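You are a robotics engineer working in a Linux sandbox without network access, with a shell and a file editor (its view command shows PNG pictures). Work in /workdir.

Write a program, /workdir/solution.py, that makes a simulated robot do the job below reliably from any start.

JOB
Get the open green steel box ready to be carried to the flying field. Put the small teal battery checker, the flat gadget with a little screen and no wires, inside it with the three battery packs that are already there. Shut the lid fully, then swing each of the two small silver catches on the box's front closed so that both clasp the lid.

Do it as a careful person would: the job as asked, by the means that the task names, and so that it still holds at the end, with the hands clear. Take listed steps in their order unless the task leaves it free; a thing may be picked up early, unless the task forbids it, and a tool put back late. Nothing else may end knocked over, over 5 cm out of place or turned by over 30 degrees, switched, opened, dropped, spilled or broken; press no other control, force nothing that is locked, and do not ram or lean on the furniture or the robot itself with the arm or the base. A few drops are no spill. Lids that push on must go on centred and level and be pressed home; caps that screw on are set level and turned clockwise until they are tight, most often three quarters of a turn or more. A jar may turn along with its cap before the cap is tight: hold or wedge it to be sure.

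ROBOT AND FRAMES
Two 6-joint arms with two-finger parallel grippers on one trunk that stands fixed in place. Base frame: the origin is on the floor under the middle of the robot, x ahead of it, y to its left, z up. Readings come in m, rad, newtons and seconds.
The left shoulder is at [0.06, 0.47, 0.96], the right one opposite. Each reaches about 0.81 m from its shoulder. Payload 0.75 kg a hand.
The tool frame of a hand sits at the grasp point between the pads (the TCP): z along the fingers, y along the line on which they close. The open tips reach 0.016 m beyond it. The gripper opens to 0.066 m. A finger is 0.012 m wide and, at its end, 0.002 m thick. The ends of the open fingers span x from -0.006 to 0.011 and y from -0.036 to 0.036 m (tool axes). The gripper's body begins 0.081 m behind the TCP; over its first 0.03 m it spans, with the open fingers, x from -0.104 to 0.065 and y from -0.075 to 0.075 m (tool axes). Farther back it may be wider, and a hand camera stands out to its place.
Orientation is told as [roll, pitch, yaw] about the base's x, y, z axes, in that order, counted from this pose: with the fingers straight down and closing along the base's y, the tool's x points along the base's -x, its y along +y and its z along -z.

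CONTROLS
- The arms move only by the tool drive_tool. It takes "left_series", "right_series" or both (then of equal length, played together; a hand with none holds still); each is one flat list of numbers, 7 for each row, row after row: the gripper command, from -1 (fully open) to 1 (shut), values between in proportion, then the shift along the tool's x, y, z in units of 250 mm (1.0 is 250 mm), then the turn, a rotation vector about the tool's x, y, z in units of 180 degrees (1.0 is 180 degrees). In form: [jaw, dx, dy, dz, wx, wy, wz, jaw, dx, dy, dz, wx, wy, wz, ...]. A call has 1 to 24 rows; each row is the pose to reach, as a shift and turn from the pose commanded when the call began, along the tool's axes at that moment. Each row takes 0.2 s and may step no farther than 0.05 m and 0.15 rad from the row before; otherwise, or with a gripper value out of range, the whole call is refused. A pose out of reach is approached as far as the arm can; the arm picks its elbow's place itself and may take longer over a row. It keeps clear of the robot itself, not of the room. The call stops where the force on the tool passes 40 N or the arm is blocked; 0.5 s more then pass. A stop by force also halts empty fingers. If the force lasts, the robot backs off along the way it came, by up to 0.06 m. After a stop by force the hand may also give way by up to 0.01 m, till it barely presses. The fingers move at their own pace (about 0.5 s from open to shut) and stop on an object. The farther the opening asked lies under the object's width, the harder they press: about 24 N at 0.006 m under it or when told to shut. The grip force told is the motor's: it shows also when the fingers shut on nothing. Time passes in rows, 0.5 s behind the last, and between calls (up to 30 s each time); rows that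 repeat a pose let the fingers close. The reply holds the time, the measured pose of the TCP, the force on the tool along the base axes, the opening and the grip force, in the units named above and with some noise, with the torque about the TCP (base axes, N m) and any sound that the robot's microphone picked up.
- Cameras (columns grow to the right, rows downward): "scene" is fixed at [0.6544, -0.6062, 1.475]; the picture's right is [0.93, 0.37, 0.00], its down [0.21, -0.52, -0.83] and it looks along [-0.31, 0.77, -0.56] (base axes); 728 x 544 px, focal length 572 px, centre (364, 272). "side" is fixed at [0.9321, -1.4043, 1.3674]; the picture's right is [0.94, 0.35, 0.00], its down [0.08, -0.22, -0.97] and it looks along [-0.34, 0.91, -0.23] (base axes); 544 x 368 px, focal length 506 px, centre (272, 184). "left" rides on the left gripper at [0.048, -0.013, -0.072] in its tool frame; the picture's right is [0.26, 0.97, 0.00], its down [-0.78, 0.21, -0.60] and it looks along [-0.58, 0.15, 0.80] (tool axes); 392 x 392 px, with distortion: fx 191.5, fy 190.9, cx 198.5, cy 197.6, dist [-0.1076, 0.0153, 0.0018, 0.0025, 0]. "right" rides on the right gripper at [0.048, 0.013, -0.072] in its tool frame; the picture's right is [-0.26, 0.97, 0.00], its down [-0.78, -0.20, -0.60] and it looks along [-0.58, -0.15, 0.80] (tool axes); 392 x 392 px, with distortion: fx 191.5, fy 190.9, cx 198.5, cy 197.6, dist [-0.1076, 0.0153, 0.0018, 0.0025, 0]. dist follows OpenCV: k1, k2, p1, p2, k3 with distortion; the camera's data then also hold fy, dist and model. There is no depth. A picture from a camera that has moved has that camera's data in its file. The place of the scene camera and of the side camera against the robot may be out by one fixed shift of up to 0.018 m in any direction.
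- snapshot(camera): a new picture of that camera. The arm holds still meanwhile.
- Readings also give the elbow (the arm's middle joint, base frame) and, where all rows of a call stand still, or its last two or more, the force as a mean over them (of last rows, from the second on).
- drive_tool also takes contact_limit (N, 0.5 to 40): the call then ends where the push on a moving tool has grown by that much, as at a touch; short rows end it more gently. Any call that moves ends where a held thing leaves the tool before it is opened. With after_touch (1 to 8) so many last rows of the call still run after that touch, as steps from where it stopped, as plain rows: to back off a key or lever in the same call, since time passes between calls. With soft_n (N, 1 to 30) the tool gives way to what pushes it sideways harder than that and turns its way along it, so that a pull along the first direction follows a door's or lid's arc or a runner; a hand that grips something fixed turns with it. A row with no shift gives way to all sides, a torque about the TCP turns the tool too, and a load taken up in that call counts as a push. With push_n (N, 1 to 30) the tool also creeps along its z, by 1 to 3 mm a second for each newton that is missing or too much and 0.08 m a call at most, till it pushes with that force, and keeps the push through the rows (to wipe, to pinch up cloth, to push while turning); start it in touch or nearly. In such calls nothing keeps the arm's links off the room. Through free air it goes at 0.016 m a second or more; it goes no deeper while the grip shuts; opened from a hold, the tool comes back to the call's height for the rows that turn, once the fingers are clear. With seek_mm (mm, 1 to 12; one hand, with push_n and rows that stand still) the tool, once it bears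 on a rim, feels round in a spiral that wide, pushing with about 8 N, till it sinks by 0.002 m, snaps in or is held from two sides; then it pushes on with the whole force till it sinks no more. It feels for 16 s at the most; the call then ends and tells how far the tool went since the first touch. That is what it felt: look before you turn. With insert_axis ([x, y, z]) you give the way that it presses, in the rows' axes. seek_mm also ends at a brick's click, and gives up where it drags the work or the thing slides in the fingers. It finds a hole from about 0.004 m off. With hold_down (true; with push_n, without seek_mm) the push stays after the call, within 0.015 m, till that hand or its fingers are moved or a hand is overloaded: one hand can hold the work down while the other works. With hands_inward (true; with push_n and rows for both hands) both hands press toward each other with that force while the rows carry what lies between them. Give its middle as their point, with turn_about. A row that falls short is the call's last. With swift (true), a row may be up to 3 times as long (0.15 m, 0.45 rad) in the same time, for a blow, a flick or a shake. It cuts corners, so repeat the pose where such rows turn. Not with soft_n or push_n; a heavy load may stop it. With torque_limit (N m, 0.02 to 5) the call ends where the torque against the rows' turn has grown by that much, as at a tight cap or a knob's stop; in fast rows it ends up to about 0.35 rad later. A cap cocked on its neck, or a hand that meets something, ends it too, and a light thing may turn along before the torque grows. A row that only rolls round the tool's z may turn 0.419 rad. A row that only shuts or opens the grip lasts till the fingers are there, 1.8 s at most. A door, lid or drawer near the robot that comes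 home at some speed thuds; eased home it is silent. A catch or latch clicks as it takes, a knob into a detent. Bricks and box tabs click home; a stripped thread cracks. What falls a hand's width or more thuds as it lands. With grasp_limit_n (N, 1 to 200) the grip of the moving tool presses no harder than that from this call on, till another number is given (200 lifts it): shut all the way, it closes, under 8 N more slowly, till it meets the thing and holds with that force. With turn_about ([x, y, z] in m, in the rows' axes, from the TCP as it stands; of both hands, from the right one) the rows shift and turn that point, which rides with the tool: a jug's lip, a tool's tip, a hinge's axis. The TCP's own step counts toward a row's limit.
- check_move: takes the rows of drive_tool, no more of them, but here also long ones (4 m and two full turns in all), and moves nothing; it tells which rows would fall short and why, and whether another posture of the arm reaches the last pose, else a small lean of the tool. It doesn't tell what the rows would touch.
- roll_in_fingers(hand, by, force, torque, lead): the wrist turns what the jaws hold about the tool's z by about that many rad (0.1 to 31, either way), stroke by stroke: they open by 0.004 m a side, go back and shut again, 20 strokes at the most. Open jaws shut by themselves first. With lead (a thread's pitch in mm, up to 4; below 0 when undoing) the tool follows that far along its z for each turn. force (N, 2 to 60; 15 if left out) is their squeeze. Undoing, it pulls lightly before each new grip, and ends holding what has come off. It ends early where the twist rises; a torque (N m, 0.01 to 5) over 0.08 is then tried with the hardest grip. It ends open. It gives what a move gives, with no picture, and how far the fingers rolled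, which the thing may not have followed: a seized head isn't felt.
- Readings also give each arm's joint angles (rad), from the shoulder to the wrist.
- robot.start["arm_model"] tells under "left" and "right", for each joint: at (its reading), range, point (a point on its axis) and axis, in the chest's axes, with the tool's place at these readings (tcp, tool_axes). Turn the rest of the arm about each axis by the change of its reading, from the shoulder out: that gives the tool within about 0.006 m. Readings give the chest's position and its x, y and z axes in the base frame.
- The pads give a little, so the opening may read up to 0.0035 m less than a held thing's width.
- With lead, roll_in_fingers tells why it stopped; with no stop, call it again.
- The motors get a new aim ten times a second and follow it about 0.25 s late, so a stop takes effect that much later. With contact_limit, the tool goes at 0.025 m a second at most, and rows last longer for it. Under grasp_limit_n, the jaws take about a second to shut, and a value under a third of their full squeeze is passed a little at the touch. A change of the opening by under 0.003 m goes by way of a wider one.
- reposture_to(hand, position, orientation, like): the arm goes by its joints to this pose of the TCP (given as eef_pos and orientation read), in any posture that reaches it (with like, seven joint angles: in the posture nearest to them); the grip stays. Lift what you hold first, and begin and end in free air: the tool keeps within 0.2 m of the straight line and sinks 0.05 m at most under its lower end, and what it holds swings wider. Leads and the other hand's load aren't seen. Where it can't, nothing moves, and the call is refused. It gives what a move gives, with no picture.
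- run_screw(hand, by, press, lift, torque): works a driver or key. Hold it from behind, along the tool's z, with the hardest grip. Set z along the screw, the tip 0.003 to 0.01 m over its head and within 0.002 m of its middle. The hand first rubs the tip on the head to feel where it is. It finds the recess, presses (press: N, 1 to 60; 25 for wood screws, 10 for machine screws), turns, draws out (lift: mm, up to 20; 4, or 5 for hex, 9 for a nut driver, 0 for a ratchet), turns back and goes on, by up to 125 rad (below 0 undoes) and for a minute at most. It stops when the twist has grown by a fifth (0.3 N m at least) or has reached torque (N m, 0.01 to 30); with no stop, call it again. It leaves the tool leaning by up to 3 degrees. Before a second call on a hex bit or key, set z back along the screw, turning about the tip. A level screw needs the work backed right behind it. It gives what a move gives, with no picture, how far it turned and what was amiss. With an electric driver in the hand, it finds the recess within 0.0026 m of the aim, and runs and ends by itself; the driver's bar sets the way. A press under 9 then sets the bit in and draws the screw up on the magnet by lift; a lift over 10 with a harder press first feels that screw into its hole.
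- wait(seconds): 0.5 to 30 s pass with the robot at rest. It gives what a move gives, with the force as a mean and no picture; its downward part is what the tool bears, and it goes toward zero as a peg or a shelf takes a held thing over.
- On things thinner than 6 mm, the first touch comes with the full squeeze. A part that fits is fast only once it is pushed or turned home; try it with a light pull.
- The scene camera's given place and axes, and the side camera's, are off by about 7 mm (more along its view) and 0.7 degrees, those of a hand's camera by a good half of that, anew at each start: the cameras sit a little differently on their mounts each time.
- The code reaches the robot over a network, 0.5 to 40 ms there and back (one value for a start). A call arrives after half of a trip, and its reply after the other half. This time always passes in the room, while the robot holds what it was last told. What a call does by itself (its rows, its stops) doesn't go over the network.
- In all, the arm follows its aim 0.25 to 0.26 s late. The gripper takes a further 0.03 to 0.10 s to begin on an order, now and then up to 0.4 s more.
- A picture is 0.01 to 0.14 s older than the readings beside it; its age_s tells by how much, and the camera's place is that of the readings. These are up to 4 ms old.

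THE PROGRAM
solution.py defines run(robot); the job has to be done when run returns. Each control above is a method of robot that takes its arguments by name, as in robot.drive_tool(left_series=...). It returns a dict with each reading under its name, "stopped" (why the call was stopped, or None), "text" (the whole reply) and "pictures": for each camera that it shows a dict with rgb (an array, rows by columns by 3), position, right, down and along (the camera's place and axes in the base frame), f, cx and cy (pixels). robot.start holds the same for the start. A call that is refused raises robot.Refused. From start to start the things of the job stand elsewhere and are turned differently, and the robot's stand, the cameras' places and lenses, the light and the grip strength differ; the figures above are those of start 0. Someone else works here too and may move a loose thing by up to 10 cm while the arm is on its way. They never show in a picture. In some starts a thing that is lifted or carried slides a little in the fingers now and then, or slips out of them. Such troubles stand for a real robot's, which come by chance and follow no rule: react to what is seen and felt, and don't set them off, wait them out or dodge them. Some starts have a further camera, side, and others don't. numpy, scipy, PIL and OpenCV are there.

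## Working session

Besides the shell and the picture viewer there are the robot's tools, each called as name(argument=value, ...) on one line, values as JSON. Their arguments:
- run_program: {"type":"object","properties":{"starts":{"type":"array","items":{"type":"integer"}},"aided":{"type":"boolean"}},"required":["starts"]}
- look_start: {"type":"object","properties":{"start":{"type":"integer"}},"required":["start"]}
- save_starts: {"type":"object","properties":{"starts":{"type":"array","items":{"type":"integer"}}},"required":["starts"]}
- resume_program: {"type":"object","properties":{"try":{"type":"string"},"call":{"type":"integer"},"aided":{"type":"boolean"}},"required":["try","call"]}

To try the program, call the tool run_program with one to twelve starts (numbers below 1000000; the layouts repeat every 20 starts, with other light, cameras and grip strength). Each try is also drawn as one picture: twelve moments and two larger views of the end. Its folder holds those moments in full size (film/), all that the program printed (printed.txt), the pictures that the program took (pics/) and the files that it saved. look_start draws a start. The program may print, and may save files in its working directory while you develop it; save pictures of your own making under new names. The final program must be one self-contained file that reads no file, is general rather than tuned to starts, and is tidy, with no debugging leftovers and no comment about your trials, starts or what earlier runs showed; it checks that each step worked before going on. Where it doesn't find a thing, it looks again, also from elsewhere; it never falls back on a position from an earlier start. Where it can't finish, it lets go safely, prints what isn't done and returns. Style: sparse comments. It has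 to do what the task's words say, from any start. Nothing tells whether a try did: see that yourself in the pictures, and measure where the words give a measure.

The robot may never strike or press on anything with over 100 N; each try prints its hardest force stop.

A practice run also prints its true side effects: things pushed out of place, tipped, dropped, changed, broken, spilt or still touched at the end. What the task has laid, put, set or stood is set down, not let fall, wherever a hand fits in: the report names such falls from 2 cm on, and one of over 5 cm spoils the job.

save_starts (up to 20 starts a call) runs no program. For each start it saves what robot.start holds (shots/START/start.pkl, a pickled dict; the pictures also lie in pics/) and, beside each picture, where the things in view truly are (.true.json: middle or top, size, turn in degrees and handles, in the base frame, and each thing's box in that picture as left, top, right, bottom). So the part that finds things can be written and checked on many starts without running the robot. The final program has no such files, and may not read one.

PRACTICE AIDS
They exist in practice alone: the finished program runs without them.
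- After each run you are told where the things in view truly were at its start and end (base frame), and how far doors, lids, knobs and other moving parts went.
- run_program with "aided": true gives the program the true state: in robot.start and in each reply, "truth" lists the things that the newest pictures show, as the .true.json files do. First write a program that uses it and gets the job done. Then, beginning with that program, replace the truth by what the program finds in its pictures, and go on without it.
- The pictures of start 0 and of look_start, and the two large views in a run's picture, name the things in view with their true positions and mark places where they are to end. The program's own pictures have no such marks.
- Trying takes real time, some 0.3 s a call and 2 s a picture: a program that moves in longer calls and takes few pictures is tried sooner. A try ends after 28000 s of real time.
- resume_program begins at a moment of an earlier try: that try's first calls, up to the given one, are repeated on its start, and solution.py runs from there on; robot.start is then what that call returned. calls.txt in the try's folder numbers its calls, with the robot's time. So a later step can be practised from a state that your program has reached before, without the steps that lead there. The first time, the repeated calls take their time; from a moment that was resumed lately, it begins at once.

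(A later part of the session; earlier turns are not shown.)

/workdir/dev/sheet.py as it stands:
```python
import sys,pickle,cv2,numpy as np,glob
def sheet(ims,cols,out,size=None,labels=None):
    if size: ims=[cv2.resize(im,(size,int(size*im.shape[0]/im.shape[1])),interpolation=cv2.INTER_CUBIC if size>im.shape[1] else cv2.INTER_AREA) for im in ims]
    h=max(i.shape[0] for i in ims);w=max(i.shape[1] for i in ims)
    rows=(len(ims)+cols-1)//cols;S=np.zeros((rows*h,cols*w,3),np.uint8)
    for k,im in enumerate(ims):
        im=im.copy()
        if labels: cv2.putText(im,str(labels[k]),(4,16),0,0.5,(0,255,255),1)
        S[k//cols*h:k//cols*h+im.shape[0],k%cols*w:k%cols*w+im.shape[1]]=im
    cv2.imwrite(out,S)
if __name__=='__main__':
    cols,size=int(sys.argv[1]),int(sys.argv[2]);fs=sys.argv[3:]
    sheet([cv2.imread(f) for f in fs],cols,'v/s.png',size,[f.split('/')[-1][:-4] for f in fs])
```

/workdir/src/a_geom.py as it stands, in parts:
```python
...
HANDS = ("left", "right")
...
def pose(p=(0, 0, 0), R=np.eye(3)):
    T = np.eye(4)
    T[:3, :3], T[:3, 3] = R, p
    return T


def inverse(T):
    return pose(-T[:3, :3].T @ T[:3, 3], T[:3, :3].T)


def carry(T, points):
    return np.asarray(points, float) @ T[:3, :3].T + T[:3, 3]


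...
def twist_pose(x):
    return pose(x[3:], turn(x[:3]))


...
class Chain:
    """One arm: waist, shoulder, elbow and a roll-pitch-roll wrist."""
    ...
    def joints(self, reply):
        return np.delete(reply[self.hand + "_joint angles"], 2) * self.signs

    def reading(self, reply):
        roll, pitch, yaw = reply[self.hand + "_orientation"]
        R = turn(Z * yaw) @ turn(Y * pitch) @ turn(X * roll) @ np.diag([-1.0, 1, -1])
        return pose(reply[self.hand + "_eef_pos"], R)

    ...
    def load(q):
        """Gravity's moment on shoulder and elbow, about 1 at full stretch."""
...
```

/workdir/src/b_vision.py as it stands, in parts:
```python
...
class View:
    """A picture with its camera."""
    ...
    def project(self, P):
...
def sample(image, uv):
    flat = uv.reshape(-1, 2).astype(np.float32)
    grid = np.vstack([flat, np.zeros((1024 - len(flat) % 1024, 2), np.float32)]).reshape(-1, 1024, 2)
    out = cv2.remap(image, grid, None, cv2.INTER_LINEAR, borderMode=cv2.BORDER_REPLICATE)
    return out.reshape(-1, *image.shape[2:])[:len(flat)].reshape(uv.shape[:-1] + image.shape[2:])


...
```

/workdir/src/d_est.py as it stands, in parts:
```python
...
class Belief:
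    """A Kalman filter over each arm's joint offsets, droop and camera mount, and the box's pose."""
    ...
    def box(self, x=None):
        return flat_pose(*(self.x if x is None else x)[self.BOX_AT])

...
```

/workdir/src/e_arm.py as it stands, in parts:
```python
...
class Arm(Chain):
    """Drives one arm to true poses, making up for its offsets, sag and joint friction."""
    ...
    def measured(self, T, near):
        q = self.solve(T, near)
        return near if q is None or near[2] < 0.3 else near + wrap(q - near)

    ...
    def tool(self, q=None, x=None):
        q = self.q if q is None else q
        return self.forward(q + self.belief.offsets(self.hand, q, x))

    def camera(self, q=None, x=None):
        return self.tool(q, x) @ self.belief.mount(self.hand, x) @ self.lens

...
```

View /workdir/v/s.png

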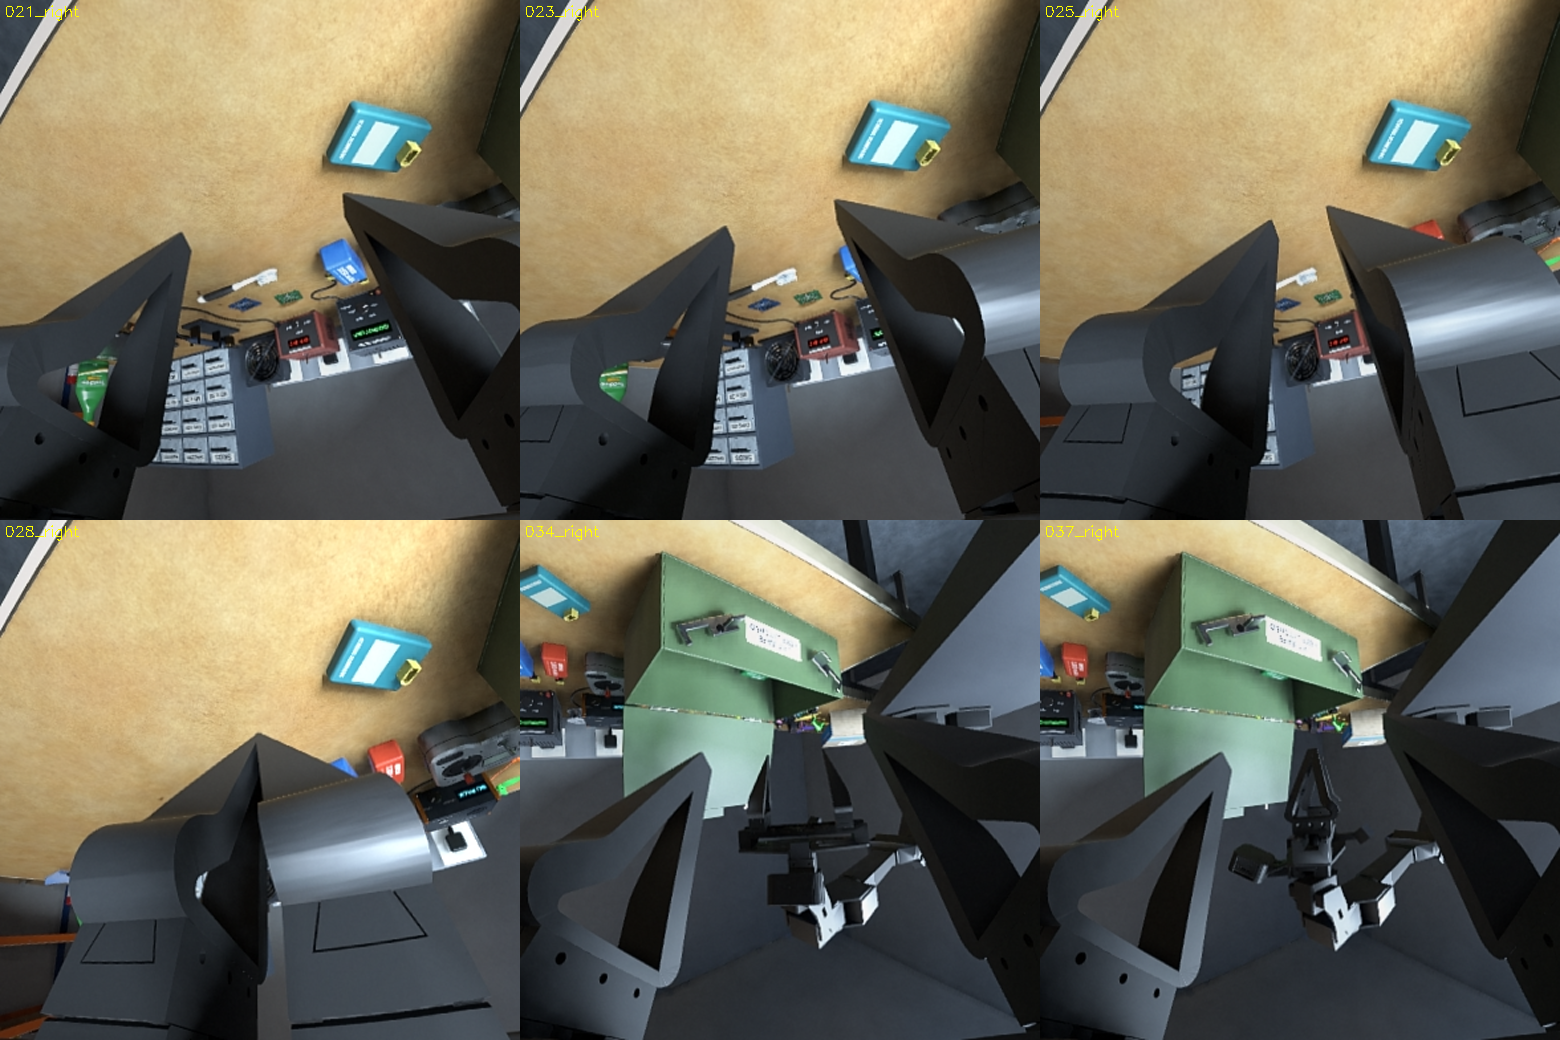

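```bash
cd /workdir; cat > dev/zoom.py <<'E'
import sys,cv2,numpy as np
def zoom(im,box,k,grid=20,gamma=1.0):
    x0,y0,x1,y1=box;c=im[y0:y1,x0:x1];c=(255*(c/255.)**gamma).astype(np.uint8)
    c=cv2.resize(c,None,fx=k,fy=k,interpolation=cv2.INTER_CUBIC)
    if grid:
        for x in range(-(-x0//grid)*grid,x1,grid):
            X=int((x-x0+.5)*k);cv2.putText(c,str(x),(X-10,10),0,0.35,(0,0,255),1)
            for y in range(-(-y0//grid)*grid,y1,grid):
                Y=int((y-y0+.5)*k);cv2.drawMarker(c,(X,Y),(0,0,255),cv2.MARKER_CROSS,5,1)
        for y in range(-(-y0//grid)*grid,y1,grid): cv2.putText(c,str(y),(0,int((y-y0+.5)*k)+3),0,0.35,(0,0,255),1)
    return c
E
python3 - <<'E'
from dev.zoom import *
P='runs/005_start0/pics/'
a=[zoom(cv2.imread(P+f),(0,130,392,392),3,20,0.5) for f in('021_right.png','025_right.png')]
cv2.imwrite('v/s.png',np.vstack(a))
E
```

```text
(no output)
```

View /workdir/v/s.png

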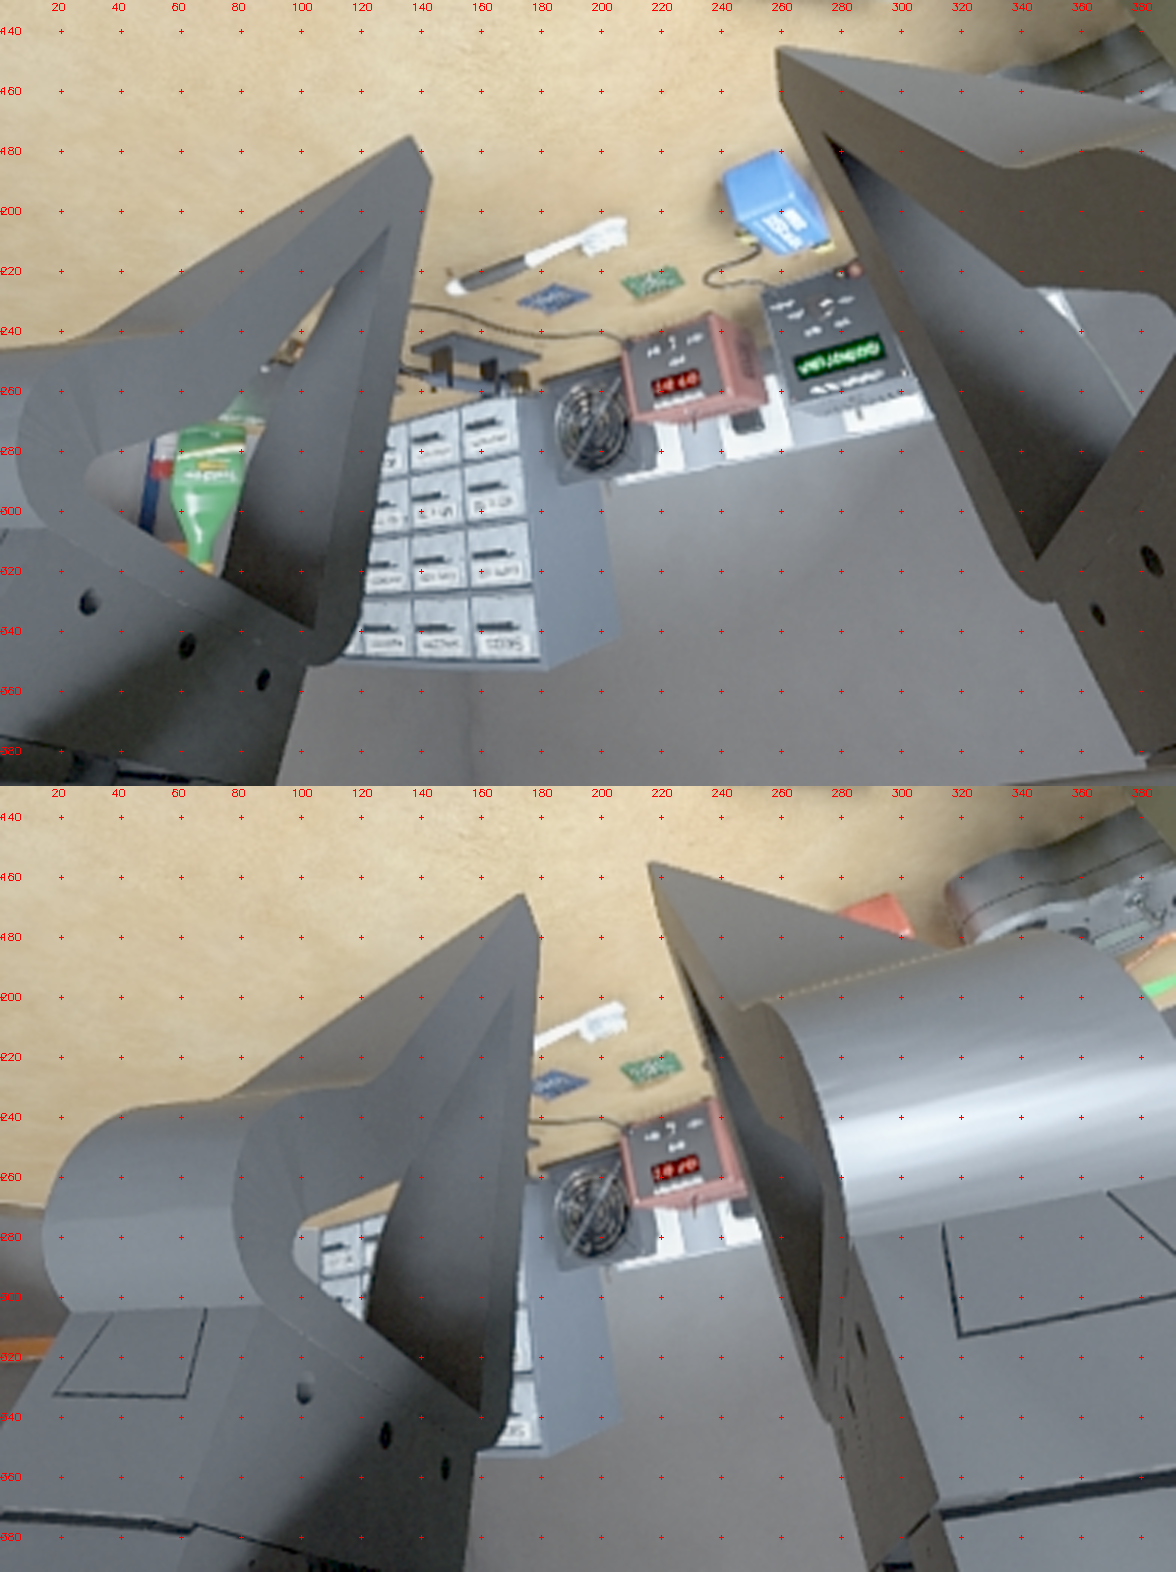

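```bash
cd /workdir; cat > dev/cur.py <<'E'
import glob,pickle,json,time,sys
exec(''.join(open(f).read() for f in sorted(glob.glob('/workdir/src/*.py'))),globals())
np.set_printoptions(precision=1,suppress=True,linewidth=200,floatmode='fixed')
def truth0(i):
    th={}
    for f in glob.glob(f'/workdir/shots/{i}/pics/*.true.json'):
        for t in json.load(open(f))['things']: th.setdefault(t['name'],t)
    return th
def start_of(i): return pickle.load(open(f'/workdir/shots/{i}/start.pkl','rb'))
def log_of(r): return pickle.load(open(glob.glob(f'/workdir/runs/{r}*')[0]+'/log.pkl','rb'))
E
python3 - <<'E'
from dev.cur import *
from scipy.optimize import least_squares
st,log=log_of('005')
for k,(n,kw,r) in enumerate(log[14:24],15): print(k,n,r.get('right_gripper_width'))
ch=Chain(st,'right');v=View(st['pictures']['right']);lens=inverse(ch.reading(st))@v.pose;print(lens[:3,3]*1000)
M=inverse(lens)
W=[log[15][2]['right_gripper_width'],log[19][2]['right_gripper_width']];print(W)
pts=dict(tipP=[((136.3,174.7),(174,165.5)),((258.5,145),(215.5,155))],tipM=[((143.5,189),(179.5,180.5)),((260,163),(220,172))],
 apex=[((104.5,339),(159.5,338.5)),((345.5,316),(271.5,327))],knee=[((68,240),(122,228.5)),((337,185),(247,203.5))],kneeO=[((31,241),(78,233)),(None,(318,183))],
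 hole=[((129,205),(170,197)),((274,174),None)],s1=[((29.5,330.5),(101,331)),(None,None)],s3=[((87,356),(148,357)),((365.5,334),None)],
 bulge=[((5,280),(77,275)),(None,None)],heel=[((118,340),(168,340)),((337,324),(273,336))],b2=[((10,306),(88,303)),(None,(283,283))],b2o=[(None,(23,305)),(None,None)])
def res(x):
    Mx=inverse(lens@twist_pose(x[:6]));out=list(x[:6]/np.r_[[.007]*3,[.004]*3])
    for k,(n,o) in enumerate(pts.items()):
        p=x[6+3*k:9+3*k]
        for s,oo in zip((-1,1),o):
            for w,uv in zip(W,oo):
                if uv is not None: out+=list(v.project(carry(Mx,[p[0],s*(p[1]+w/2),p[2]]))-uv)
        out+=list((p-[0,0,-.02])/1.)
    return np.array(out)
x=least_squares(res,np.r_[np.zeros(6),np.tile([0,0,-.02],len(pts))]).x
print(x[:6]*1000,np.abs(res(x)).max())
for k,n in enumerate(pts): print(n,x[6+3*k:9+3*k]*1000)
E
```

```text
15 drive_tool 0.0659
16 drive_tool 0.0659
17 snapshot None
18 drive_tool 0.044
19 snapshot None
20 drive_tool 0.0221
21 snapshot None
22 drive_tool 0.0
23 snapshot None
24 drive_tool 0.0658
[ 47.9  13.0 -72.1]
[0.0659, 0.0221]
[-0.1  1.7 -2.7 -0.2  0.0  0.0] 3.237858971201888
tipP [ 6.7 -0.0 17.8]
tipM [-3.6  0.2 18.4]
apex [-19.7   7.0 -52.2]
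knee [ 15.4   6.6 -34.3]
kneeO [ 14.8  25.6 -31.2]
hole [ 0.3  1.7 -0.8]
s1 [  9.4   7.6 -59.2]
s3 [-13.8   7.3 -58.9]
bulge [ 22.2   7.2 -53.2]
heel [-29.6   7.6 -50.8]
b2 [ 16.9   7.5 -56.6]
b2o [ 18.5  23.3 -57.1]
```

```bash
cd /workdir; python3 - <<'E'
from dev.cur import *
from dev.zoom import *
st,log=log_of('005')
bel=Belief();bel.x[:]=np.array([-17.8,-3.6,-3.2,50.0,-13.7,-1.1,-1.0,0.3,-0.6,4.0,-0.1,-1.1,1.7,1.9,-9.0,-8.9,0.9,46.6,-5.1,7.4,-3.8,-0.5,-4.2,-2.3,0.4,0.7,-0.7,-0.4,461.8,107.5,752.9,-898.7])/1000
class Rb: start=st
L,R=Arm(Rb,'left',bel),Arm(Rb,'right',bel)
ims=[]
for kd,ks in((26,27),(29,30)):
    r=log[kd][2];v=View(log[ks][2]['pictures']['right'])
    qR=R.measured(R.reading(r),R.joints(r));qL=L.measured(L.reading(r),L.joints(r));v.pose=R.camera(qR);T=L.tool(qL)
    im=cv2.cvtColor(v.rgb.astype(np.uint8),cv2.COLOR_RGB2BGR);box=(130,150,310,340);k=5
    c=zoom(im,box,k,0,0.4)
    def P(p): return tuple(((v.project(carry(inverse(v.pose)@T,p))-box[:2]+.5)*k).astype(int).tolist())
    for a in np.arange(-0.12,0.121,0.02):
        for z in np.arange(-0.2,0.021,0.02):
            p=(a,0,z) if kd==29 else (0,a,z)
            cv2.drawMarker(c,P(p),(0,0,255) if abs(a)>1e-6 and abs(z+0.1)>1e-6 and abs(z)>1e-6 else (0,255,255),cv2.MARKER_CROSS,6,1)
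    cv2.putText(c,'+',P((.12,0,0.02) if kd==29 else (0,.12,0.02)),0,1,(0,255,0),2)
    print(carry(inverse(T),v.pose[:3,3])*1000)
    ims.append(c)
cv2.imwrite('v/s.png',np.hstack(ims))
E
```

```text
[-302.3  -30.7  -20.3]
[  34.6 -300.4  -20.8]
```

View /workdir/v/s.png

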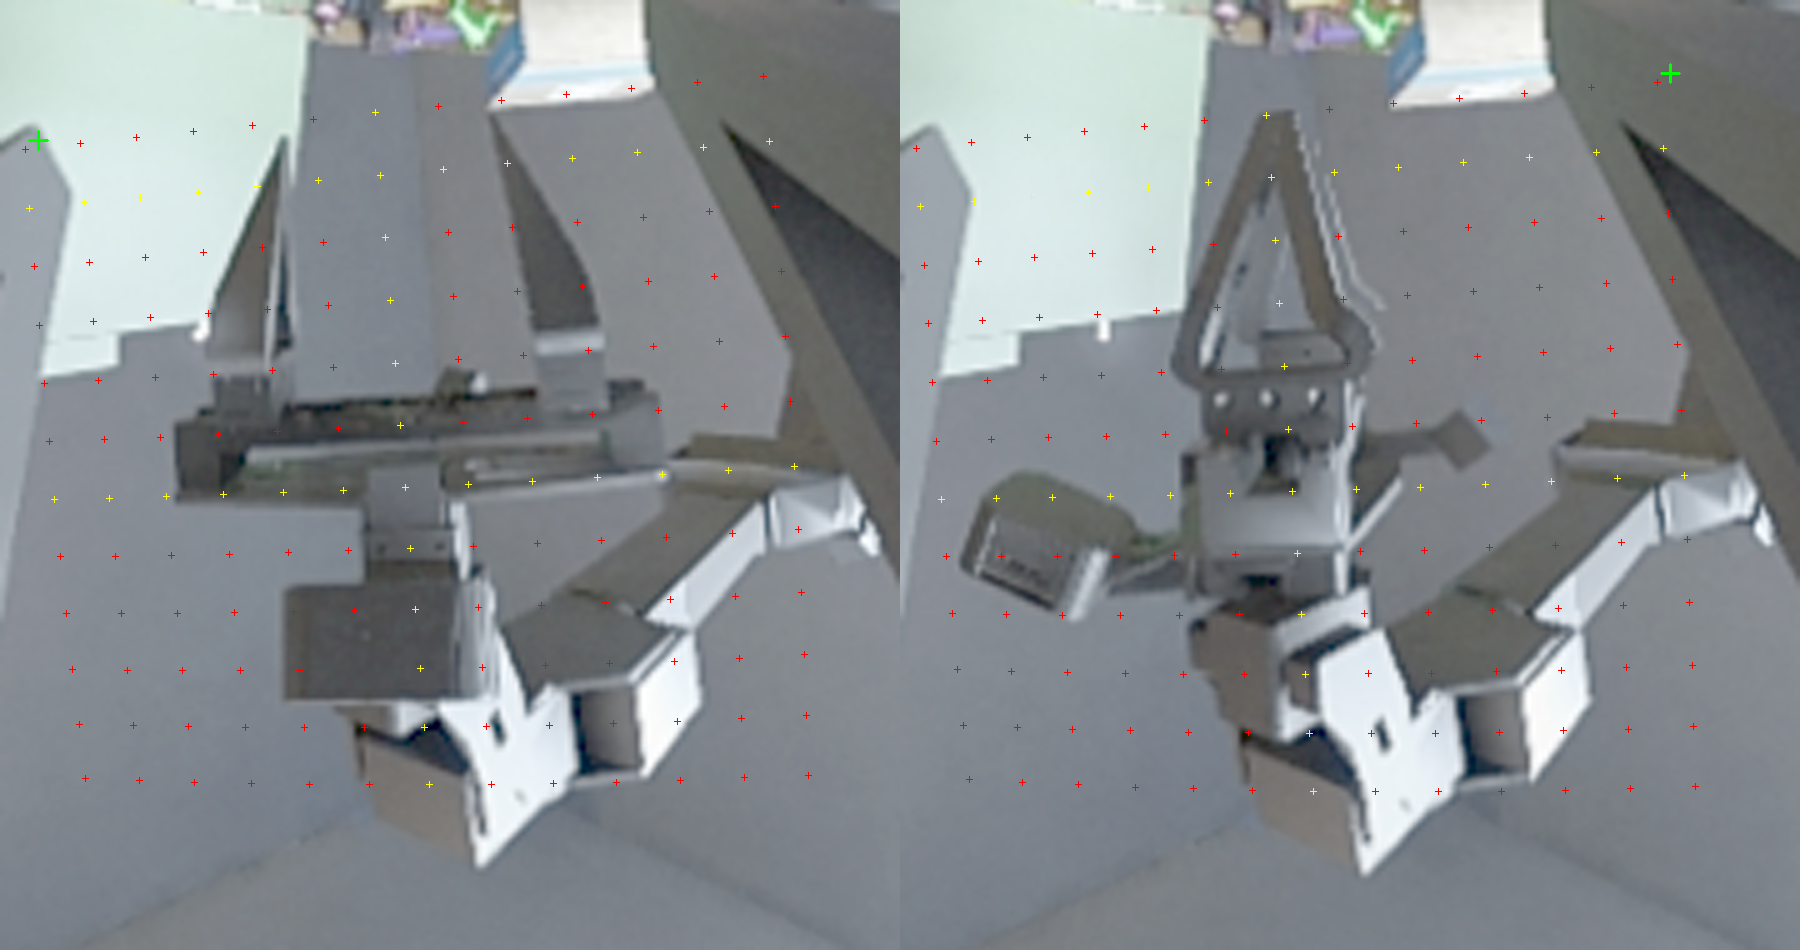

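```bash
cd /workdir; cat > dev/f1.py <<'E'
from dev.cur import *
# silhouette edges near the tips: (x, y beyond half opening, z)
TIPP,TIPM,KNEE,HEEL=np.array([6.7,0.3,17.8]),np.array([-3.6,0,18.4]),np.array([14.8,25.6,-31.2]),np.array([-29.6,7.6,-50.8])
def edges(w,geo):
    tp,tm,kn,he=geo/1000
    out=[]
    for s in(1,-1):
        for a,b,n,f in((tp,kn,25,0.7),(tm,he,25,0.7),(tp,tm,6,1)):
            t=np.linspace(0.05,0.95,n)[:,None]*f
            P=(a+(b-a)*t+[0,w/2,0])*[1,s,1];out.append((P,np.tile((b-a)*[1,s,1],(n,1))))
    return np.vstack([o[0] for o in out]),np.vstack([o[1] for o in out])
geo=np.array([TIPP,TIPM,KNEE,HEEL])
res=[];ims=[]
for i in range(20):
    st=start_of(i)
    for h in HANDS:
        v=View(st['pictures'][h]);ch=Chain(st,h);M=inverse(v.pose)@ch.reading(st)
        P,D=edges(st[h+'_gripper_width'],geo)
        uv=v.project(carry(M,P));n=(v.project(carry(M,P+D*0.01))-uv)[:,::-1]*[-1,1];n/=np.linalg.norm(n,axis=1)[:,None]
        def score(d):
            u=v.project(carry(M,P+d[:,None]));g=np.linalg.norm(sample(v.tone,u+n)-sample(v.tone,u-n),axis=-1)
            return np.sqrt(g).mean(1)
        g=np.arange(-10,10.1,1)/1000;d=np.array(list(itertools.product(g,g,g)));s=score(d);b=d[s.argmax()]
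        g=np.arange(-1.5,1.6,.25)/1000;d=b+np.array(list(itertools.product(g,g,g)));s2=score(d);b=d[s2.argmax()]
        print(i,h,inverse(M)[:3,3]*1000,b*1000,'%.2f %.2f'%(s2.max(),np.median(s)));res.append(b)
        im=cv2.resize(cv2.cvtColor((255*(v.rgb/255)**.6).astype(np.uint8),cv2.COLOR_RGB2BGR),None,fx=2,fy=2)
        for p in v.project(carry(M,P+b)): cv2.circle(im,tuple(((p+.5)*2).astype(int).tolist()),1,(0,0,255),-1)
        ims.append(im[220:620])
res=np.array(res)*1000;print(res[0::2].mean(0),res[1::2].mean(0),res.std(0))
from dev.sheet import sheet
sheet(ims[:24],4,'v/s.png',480)
E
PYTHONPATH=. python3 dev/f1.py
```

```text
Traceback (most recent call last):
  File "/workdir/dev/f1.py", line 1, in <module>
    from dev.cur import *
  File "/workdir/dev/cur.py", line 2, in <module>
    exec(''.join(open(f).read() for f in sorted(glob.glob('/workdir/src/*.py'))),globals())
    ~~~~^^^^^^^^^^^^^^^^^^^^^^^^^^^^^^^^^^^^^^^^^^^^^^^^^^^^^^^^^^^^^^^^^^^^^^^^^^^^^^^^^^^
  File "<string>", line 4, in <module>
ModuleNotFoundError: No module named 'cv2'
```

View /workdir/v/s.png

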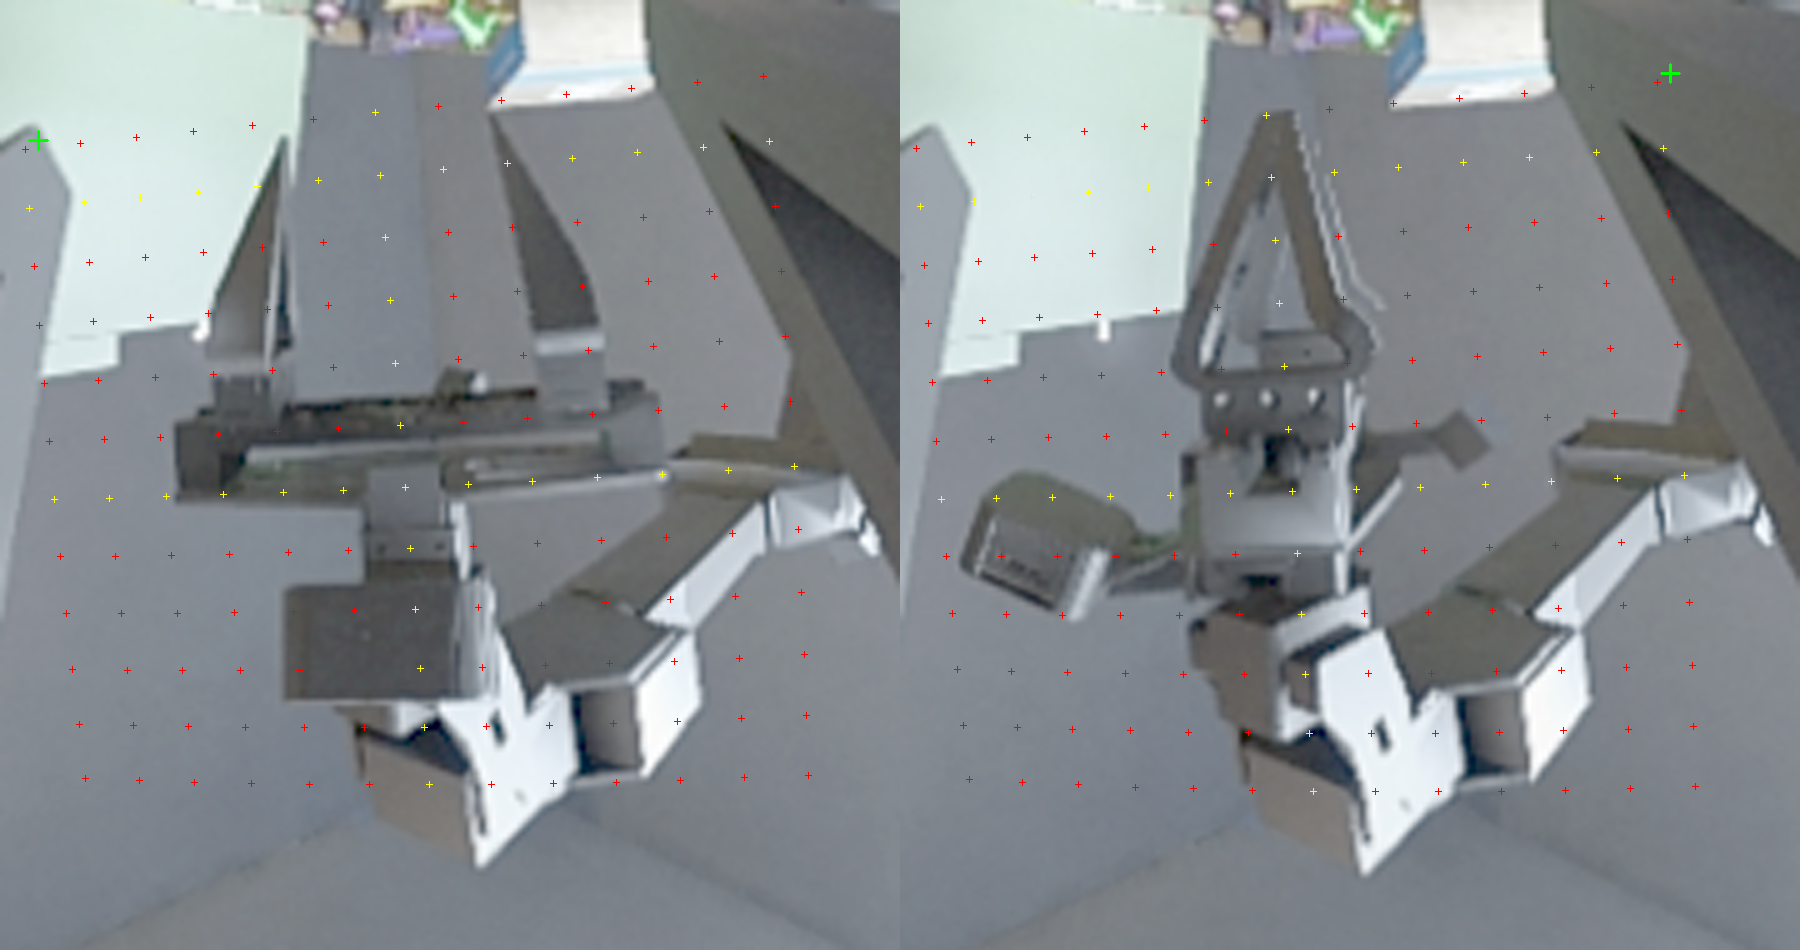

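```bash
cd /workdir; python3 -m dev.f1
```

```text
0 left [ 47.7 -12.2 -72.2] [ 4.0  1.5 -6.5] 1.85 0.70
0 right [ 47.9  13.0 -72.1] [-0.2 -0.5  1.8] 1.67 0.70
1 left [ 47.2 -12.8 -72.4] [ 7.8  0.5 -7.2] 1.72 0.59
1 right [ 47.1  12.6 -71.1] [-2.5 -2.5  9.0] 2.19 0.67
2 left [ 47.2 -12.9 -72.4] [-5.8  0.2  5.2] 2.10 0.72
2 right [ 48.3  12.8 -72.4] [ 3.0 -0.2 -4.0] 1.48 0.48
3 left [ 47.2 -13.1 -72.4] [-1.0  3.8 -0.5] 1.93 0.66
3 right [ 47.8  12.7 -72.1] [-5.0 -3.8  3.0] 1.71 0.53
4 left [ 48.3 -11.6 -72.7] [ 0.5 -0.2 -3.0] 1.88 0.66
4 right [ 48.0  13.5 -72.1] [ 6.2  2.5 -3.3] 1.82 0.57
5 left [ 48.6 -13.6 -72.6] [ 4.0 -1.5  0.2] 1.86 0.65
5 right [ 47.0  12.1 -70.2] [-4.2 -3.0  9.0] 1.38 0.53
6 left [ 48.8 -13.6 -72.2] [ 0.0  0.2 -3.3] 2.03 0.76
6 right [ 48.7  12.3 -72.3] [ 4.8 -3.5 -2.8] 1.60 0.69
7 left [ 47.8 -11.8 -72.6] [ 5.8  0.5 -2.5] 1.91 0.68
7 right [ 47.9  13.1 -72.4] [ 1.2 -1.2 -1.8] 1.50 0.50
8 left [ 47.5 -13.3 -72.4] [ 3.5 -1.2 -4.5] 1.58 0.62
8 right [ 48.1  12.3 -72.4] [-1.8  3.5  4.5] 1.87 0.59
9 left [ 49.0 -13.9 -72.2] [ 3.8  3.0 -1.8] 1.77 0.66
9 right [ 48.8  12.5 -72.3] [ 1.2 -0.2  0.5] 1.49 0.53
10 left [ 47.2 -13.1 -72.1] [ 0.2  3.8 -4.8] 1.58 0.64
10 right [ 48.1  12.5 -72.3] [ 0.0 -5.5  4.2] 1.91 0.65
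11 left [ 47.7 -12.4 -72.4] [ 5.5 -1.0 -7.2] 1.77 0.54
11 right [ 47.9  13.0 -72.2] [ 2.8 -4.5 -0.2] 1.86 0.60
12 left [ 48.7 -13.7 -72.4] [ 3.5 -6.0 -6.2] 1.42 0.65
12 right [ 48.7  12.8 -72.1] [ 3.0  4.2 -0.5] 1.79 0.59
13 left [ 49.1 -13.9 -72.4] [1.8 0.2 0.8] 1.73 0.72
13 right [ 49.0  12.6 -72.1] [ 4.2  1.2 -5.0] 1.45 0.50
14 left [ 49.2 -13.4 -72.5] [ 5.2 -1.8 -5.0] 1.89 0.68
14 right [ 48.7  12.8 -72.1] [0.5 0.5 1.0] 1.62 0.53
15 left [ 48.8 -13.9 -72.5] [ 5.5  0.2 -1.8] 1.44 0.61
15 right [ 48.8  12.9 -72.3] [ 6.8 -3.8 -8.2] 1.76 0.62
16 left [ 47.8 -12.6 -72.4] [ 8.2  2.8 -0.8] 1.86 0.67
16 right [ 47.8  12.8 -72.0] [ 4.5  3.0 -4.5] 1.71 0.68
17 left [ 47.5 -12.2 -72.0] [ 8.2 -2.8 -3.3] 1.78 0.60
17 right [ 47.9  12.9 -72.2] [ 5.8  1.8 -7.8] 1.78 0.69
18 left [ 49.6 -13.2 -72.4] [ 1.2 -0.5  1.0] 1.71 0.62
18 right [ 48.8  13.4 -72.3] [-0.5 -2.3  2.3] 1.89 0.67
19 left [ 48.1 -14.2 -72.4] [ 0.2 -4.5  2.5] 2.00 0.73
19 right [ 48.6  12.5 -72.2] [-2.3  1.2  2.8] 1.59 0.56
[ 3.1 -0.1 -2.4] [ 1.4 -0.7  0.0] [3.5 2.6 4.2]
```

View /workdir/v/s.png

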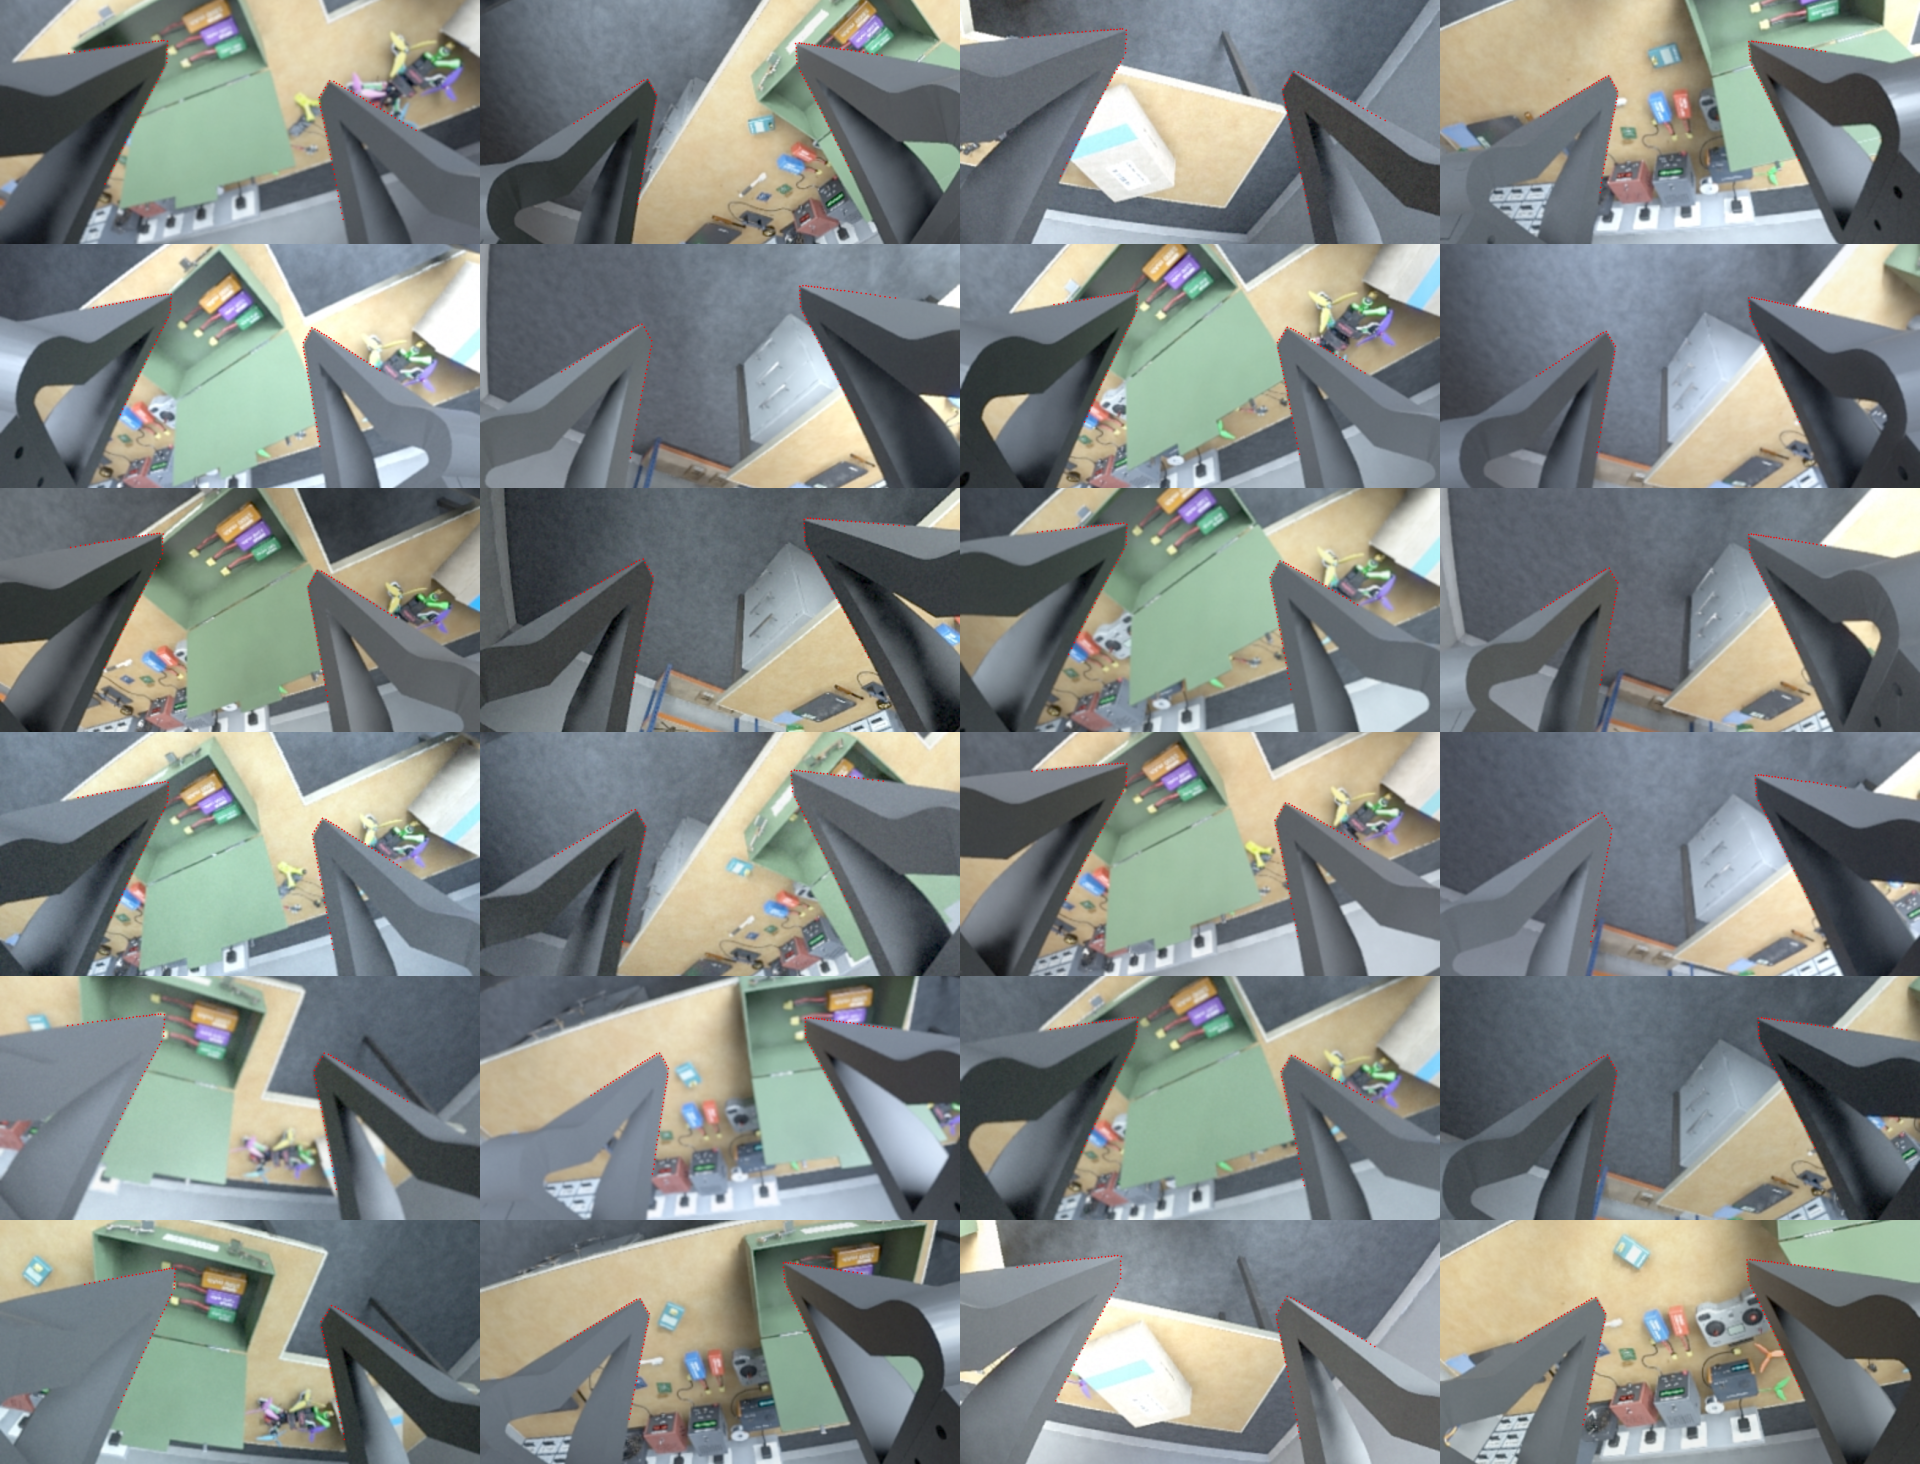

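```bash
cd /workdir; cat > dev/f2.py <<'E'
from dev.cur import *
from scipy.optimize import minimize
geo=np.array([[6.7,0.3,17.8],[-3.6,0,18.4],[14.8,25.6,-31.2],[-29.6,7.6,-50.8]])+[2.2,0,-1.2]
def edges(w,geo):
    tp,tm,kn,he=geo/1000
    out=[]
    for s in(1,-1):
        for a,b,n,f in((tp,kn,25,0.7),(tm,he,25,0.7),(tp,tm,6,1)):
            t=np.linspace(0.05,0.95,n)[:,None]*f
            P=(a+(b-a)*t+[0,w/2,0])*[1,s,1];out.append((P,np.tile((b-a)*[1,s,1],(n,1))))
    return np.vstack([o[0] for o in out]),np.vstack([o[1] for o in out])
D=[]
for i in range(20):
    st=start_of(i)
    for h in HANDS:
        v=View(st['pictures'][h]);ch=Chain(st,h);M=inverse(v.pose)@ch.reading(st);w=st[h+'_gripper_width']
        P,T=edges(w,geo);uv=v.project(carry(M,P));n=(v.project(carry(M,P+T*0.01))-uv)[:,::-1]*[-1,1];n/=np.linalg.norm(n,axis=1)[:,None]
        D.append([v,M,w,n,np.zeros(3)])
def score(v,M,P,n,d):
    u=v.project(carry(M,P+d[:,None]));return np.sqrt(np.linalg.norm(sample(v.tone,u+n*.8)-sample(v.tone,u-n*.8),axis=-1)).mean(1)
for it in range(5):
    for e in D:
        v,M,w,n,b=e;P,_=edges(w,geo)
        for g in ([np.arange(-11,11.1,1)/1000] if it==0 else [])+[np.arange(-1.5,1.6,.25)/1000]:
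            d=b+np.array(list(itertools.product(g,g,g)));b=d[score(v,M,P,n,d).argmax()]
        e[4]=b
    B=np.array([e[4] for e in D]);m=B.mean(0)*[1,0,1];geo=geo+m*1000
    for e in D: e[4]=e[4]-m
    f=lambda g:-np.mean([score(v,M,edges(w,g)[0],n,b[None])[0] for v,M,w,n,b in D])
    best=f(geo)
    for s in(0.5,0.25,0.12,0.12):
        for k in range(12):
            for sg in(1,-1):
                g=geo.copy();g.flat[k]+=sg*s*(1 if k<6 else 2);c=f(g)
                if c<best-1e-4: best,geo=c,g
    print(best,geo.ravel(),(B[0::2].mean(0)-m)*1000,B.std(0)*1000)
print(np.array([e[4] for e in D])[[0,1,16,17]]*1000)
E
python3 -m dev.f2
```

```text
-1.6098982 [  8.7   0.4  16.8  -1.5   0.0  16.4  17.0  27.3 -32.8 -27.4   7.6 -51.2] [ 0.9 -0.2 -1.2] [3.5 2.6 4.2]
-1.6131604 [  8.7   0.4  16.8  -1.5   0.0  16.4  17.0  27.8 -33.1 -27.4   7.6 -51.2] [ 0.9 -0.1 -1.2] [3.5 2.6 4.2]
-1.6137841 [  8.6   0.4  16.7  -1.5   0.0  16.3  17.0  27.8 -33.1 -27.4   7.6 -51.2] [ 0.9 -0.1 -1.2] [3.5 2.6 4.2]
-1.6137841 [  8.6   0.4  16.7  -1.5   0.0  16.3  17.0  27.8 -33.1 -27.4   7.6 -51.2] [ 0.9 -0.1 -1.2] [3.5 2.6 4.2]
-1.6137841 [  8.6   0.4  16.7  -1.5   0.0  16.3  17.0  27.8 -33.1 -27.4   7.6 -51.2] [ 0.9 -0.1 -1.2] [3.5 2.6 4.2]
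[[ 1.8  1.5 -5.2]
 [-2.5 -0.5  3.0]
 [ 1.3 -1.2 -3.5]
 [-4.0  3.5  5.5]]
```

```bash
cd /workdir; ls runs/003_start0/pics/*.png; python3 dev/sheet.py 4 470 $(ls runs/003_start0/pics/*.png | grep -v 000_ | grep -v scene| head -12); python3 - <<'E'
from dev.cur import *
t=truth0(0)
for k,v in t.items():
    if 'checker' in k or 'catch' in k or 'latch' in k or 'lid' in k: print(k,v)
print(list(t))
E
```

```text
runs/003_start0/pics/000_left.png
runs/003_start0/pics/000_right.png
runs/003_start0/pics/000_scene.png
runs/003_start0/pics/000_side.png
runs/003_start0/pics/001_left.png
runs/003_start0/pics/006_left.png
runs/003_start0/pics/007_scene.png
runs/003_start0/pics/010_left.png
runs/003_start0/pics/011_scene.png
runs/003_start0/pics/014_left.png
runs/003_start0/pics/015_scene.png
runs/003_start0/pics/017_left.png
runs/003_start0/pics/022_right.png
runs/003_start0/pics/023_scene.png
runs/003_start0/pics/026_right.png
runs/003_start0/pics/027_scene.png
battery checker {'name': 'battery checker', 'centre': [0.631, -0.071, 0.761], 'size': [0.044, 0.066, 0.023], 'yaw': 0.0, 'tilt': 0, 'foot_top_z': [0.75, 0.773], 'box': [333, 271, 353, 288]}
safety box lid {'name': 'safety box lid', 'centre': [0.553, 0.175, 0.952], 'handles': [[0.574, 0.191, 1.049]], 'moves': 'turns', 'axis': [-0.62, 0.78, 0.0], 'pivot': [0.533, 0.159, 0.861], 'now': 105.0, 'shut_open': [0.0, 105.0], 'box': [313, 157, 368, 233]}
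left box catch {'name': 'left box catch', 'centre': [0.325, 0.113, 0.823], 'handles': [[0.329, 0.093, 0.815]], 'moves': 'turns', 'axis': [-0.78, -0.62, 0.0], 'pivot': [0.329, 0.112, 0.826], 'now': 60.0, 'shut_open': [0.0, 60.0], 'box': [263, 215, 271, 235]}
right box catch {'name': 'right box catch', 'centre': [0.441, -0.033, 0.823], 'handles': [[0.423, -0.025, 0.815]], 'moves': 'turns', 'axis': [0.78, 0.62, 0.0], 'pivot': [0.441, -0.029, 0.826], 'now': 60.0, 'shut_open': [0.0, 60.0], 'box': [277, 239, 291, 251]}
['battery checker', 'battery safety box', 'safety box lid', 'left box catch', 'right box catch', 'battery pack', 'red battery wire', 'black battery wire']
```

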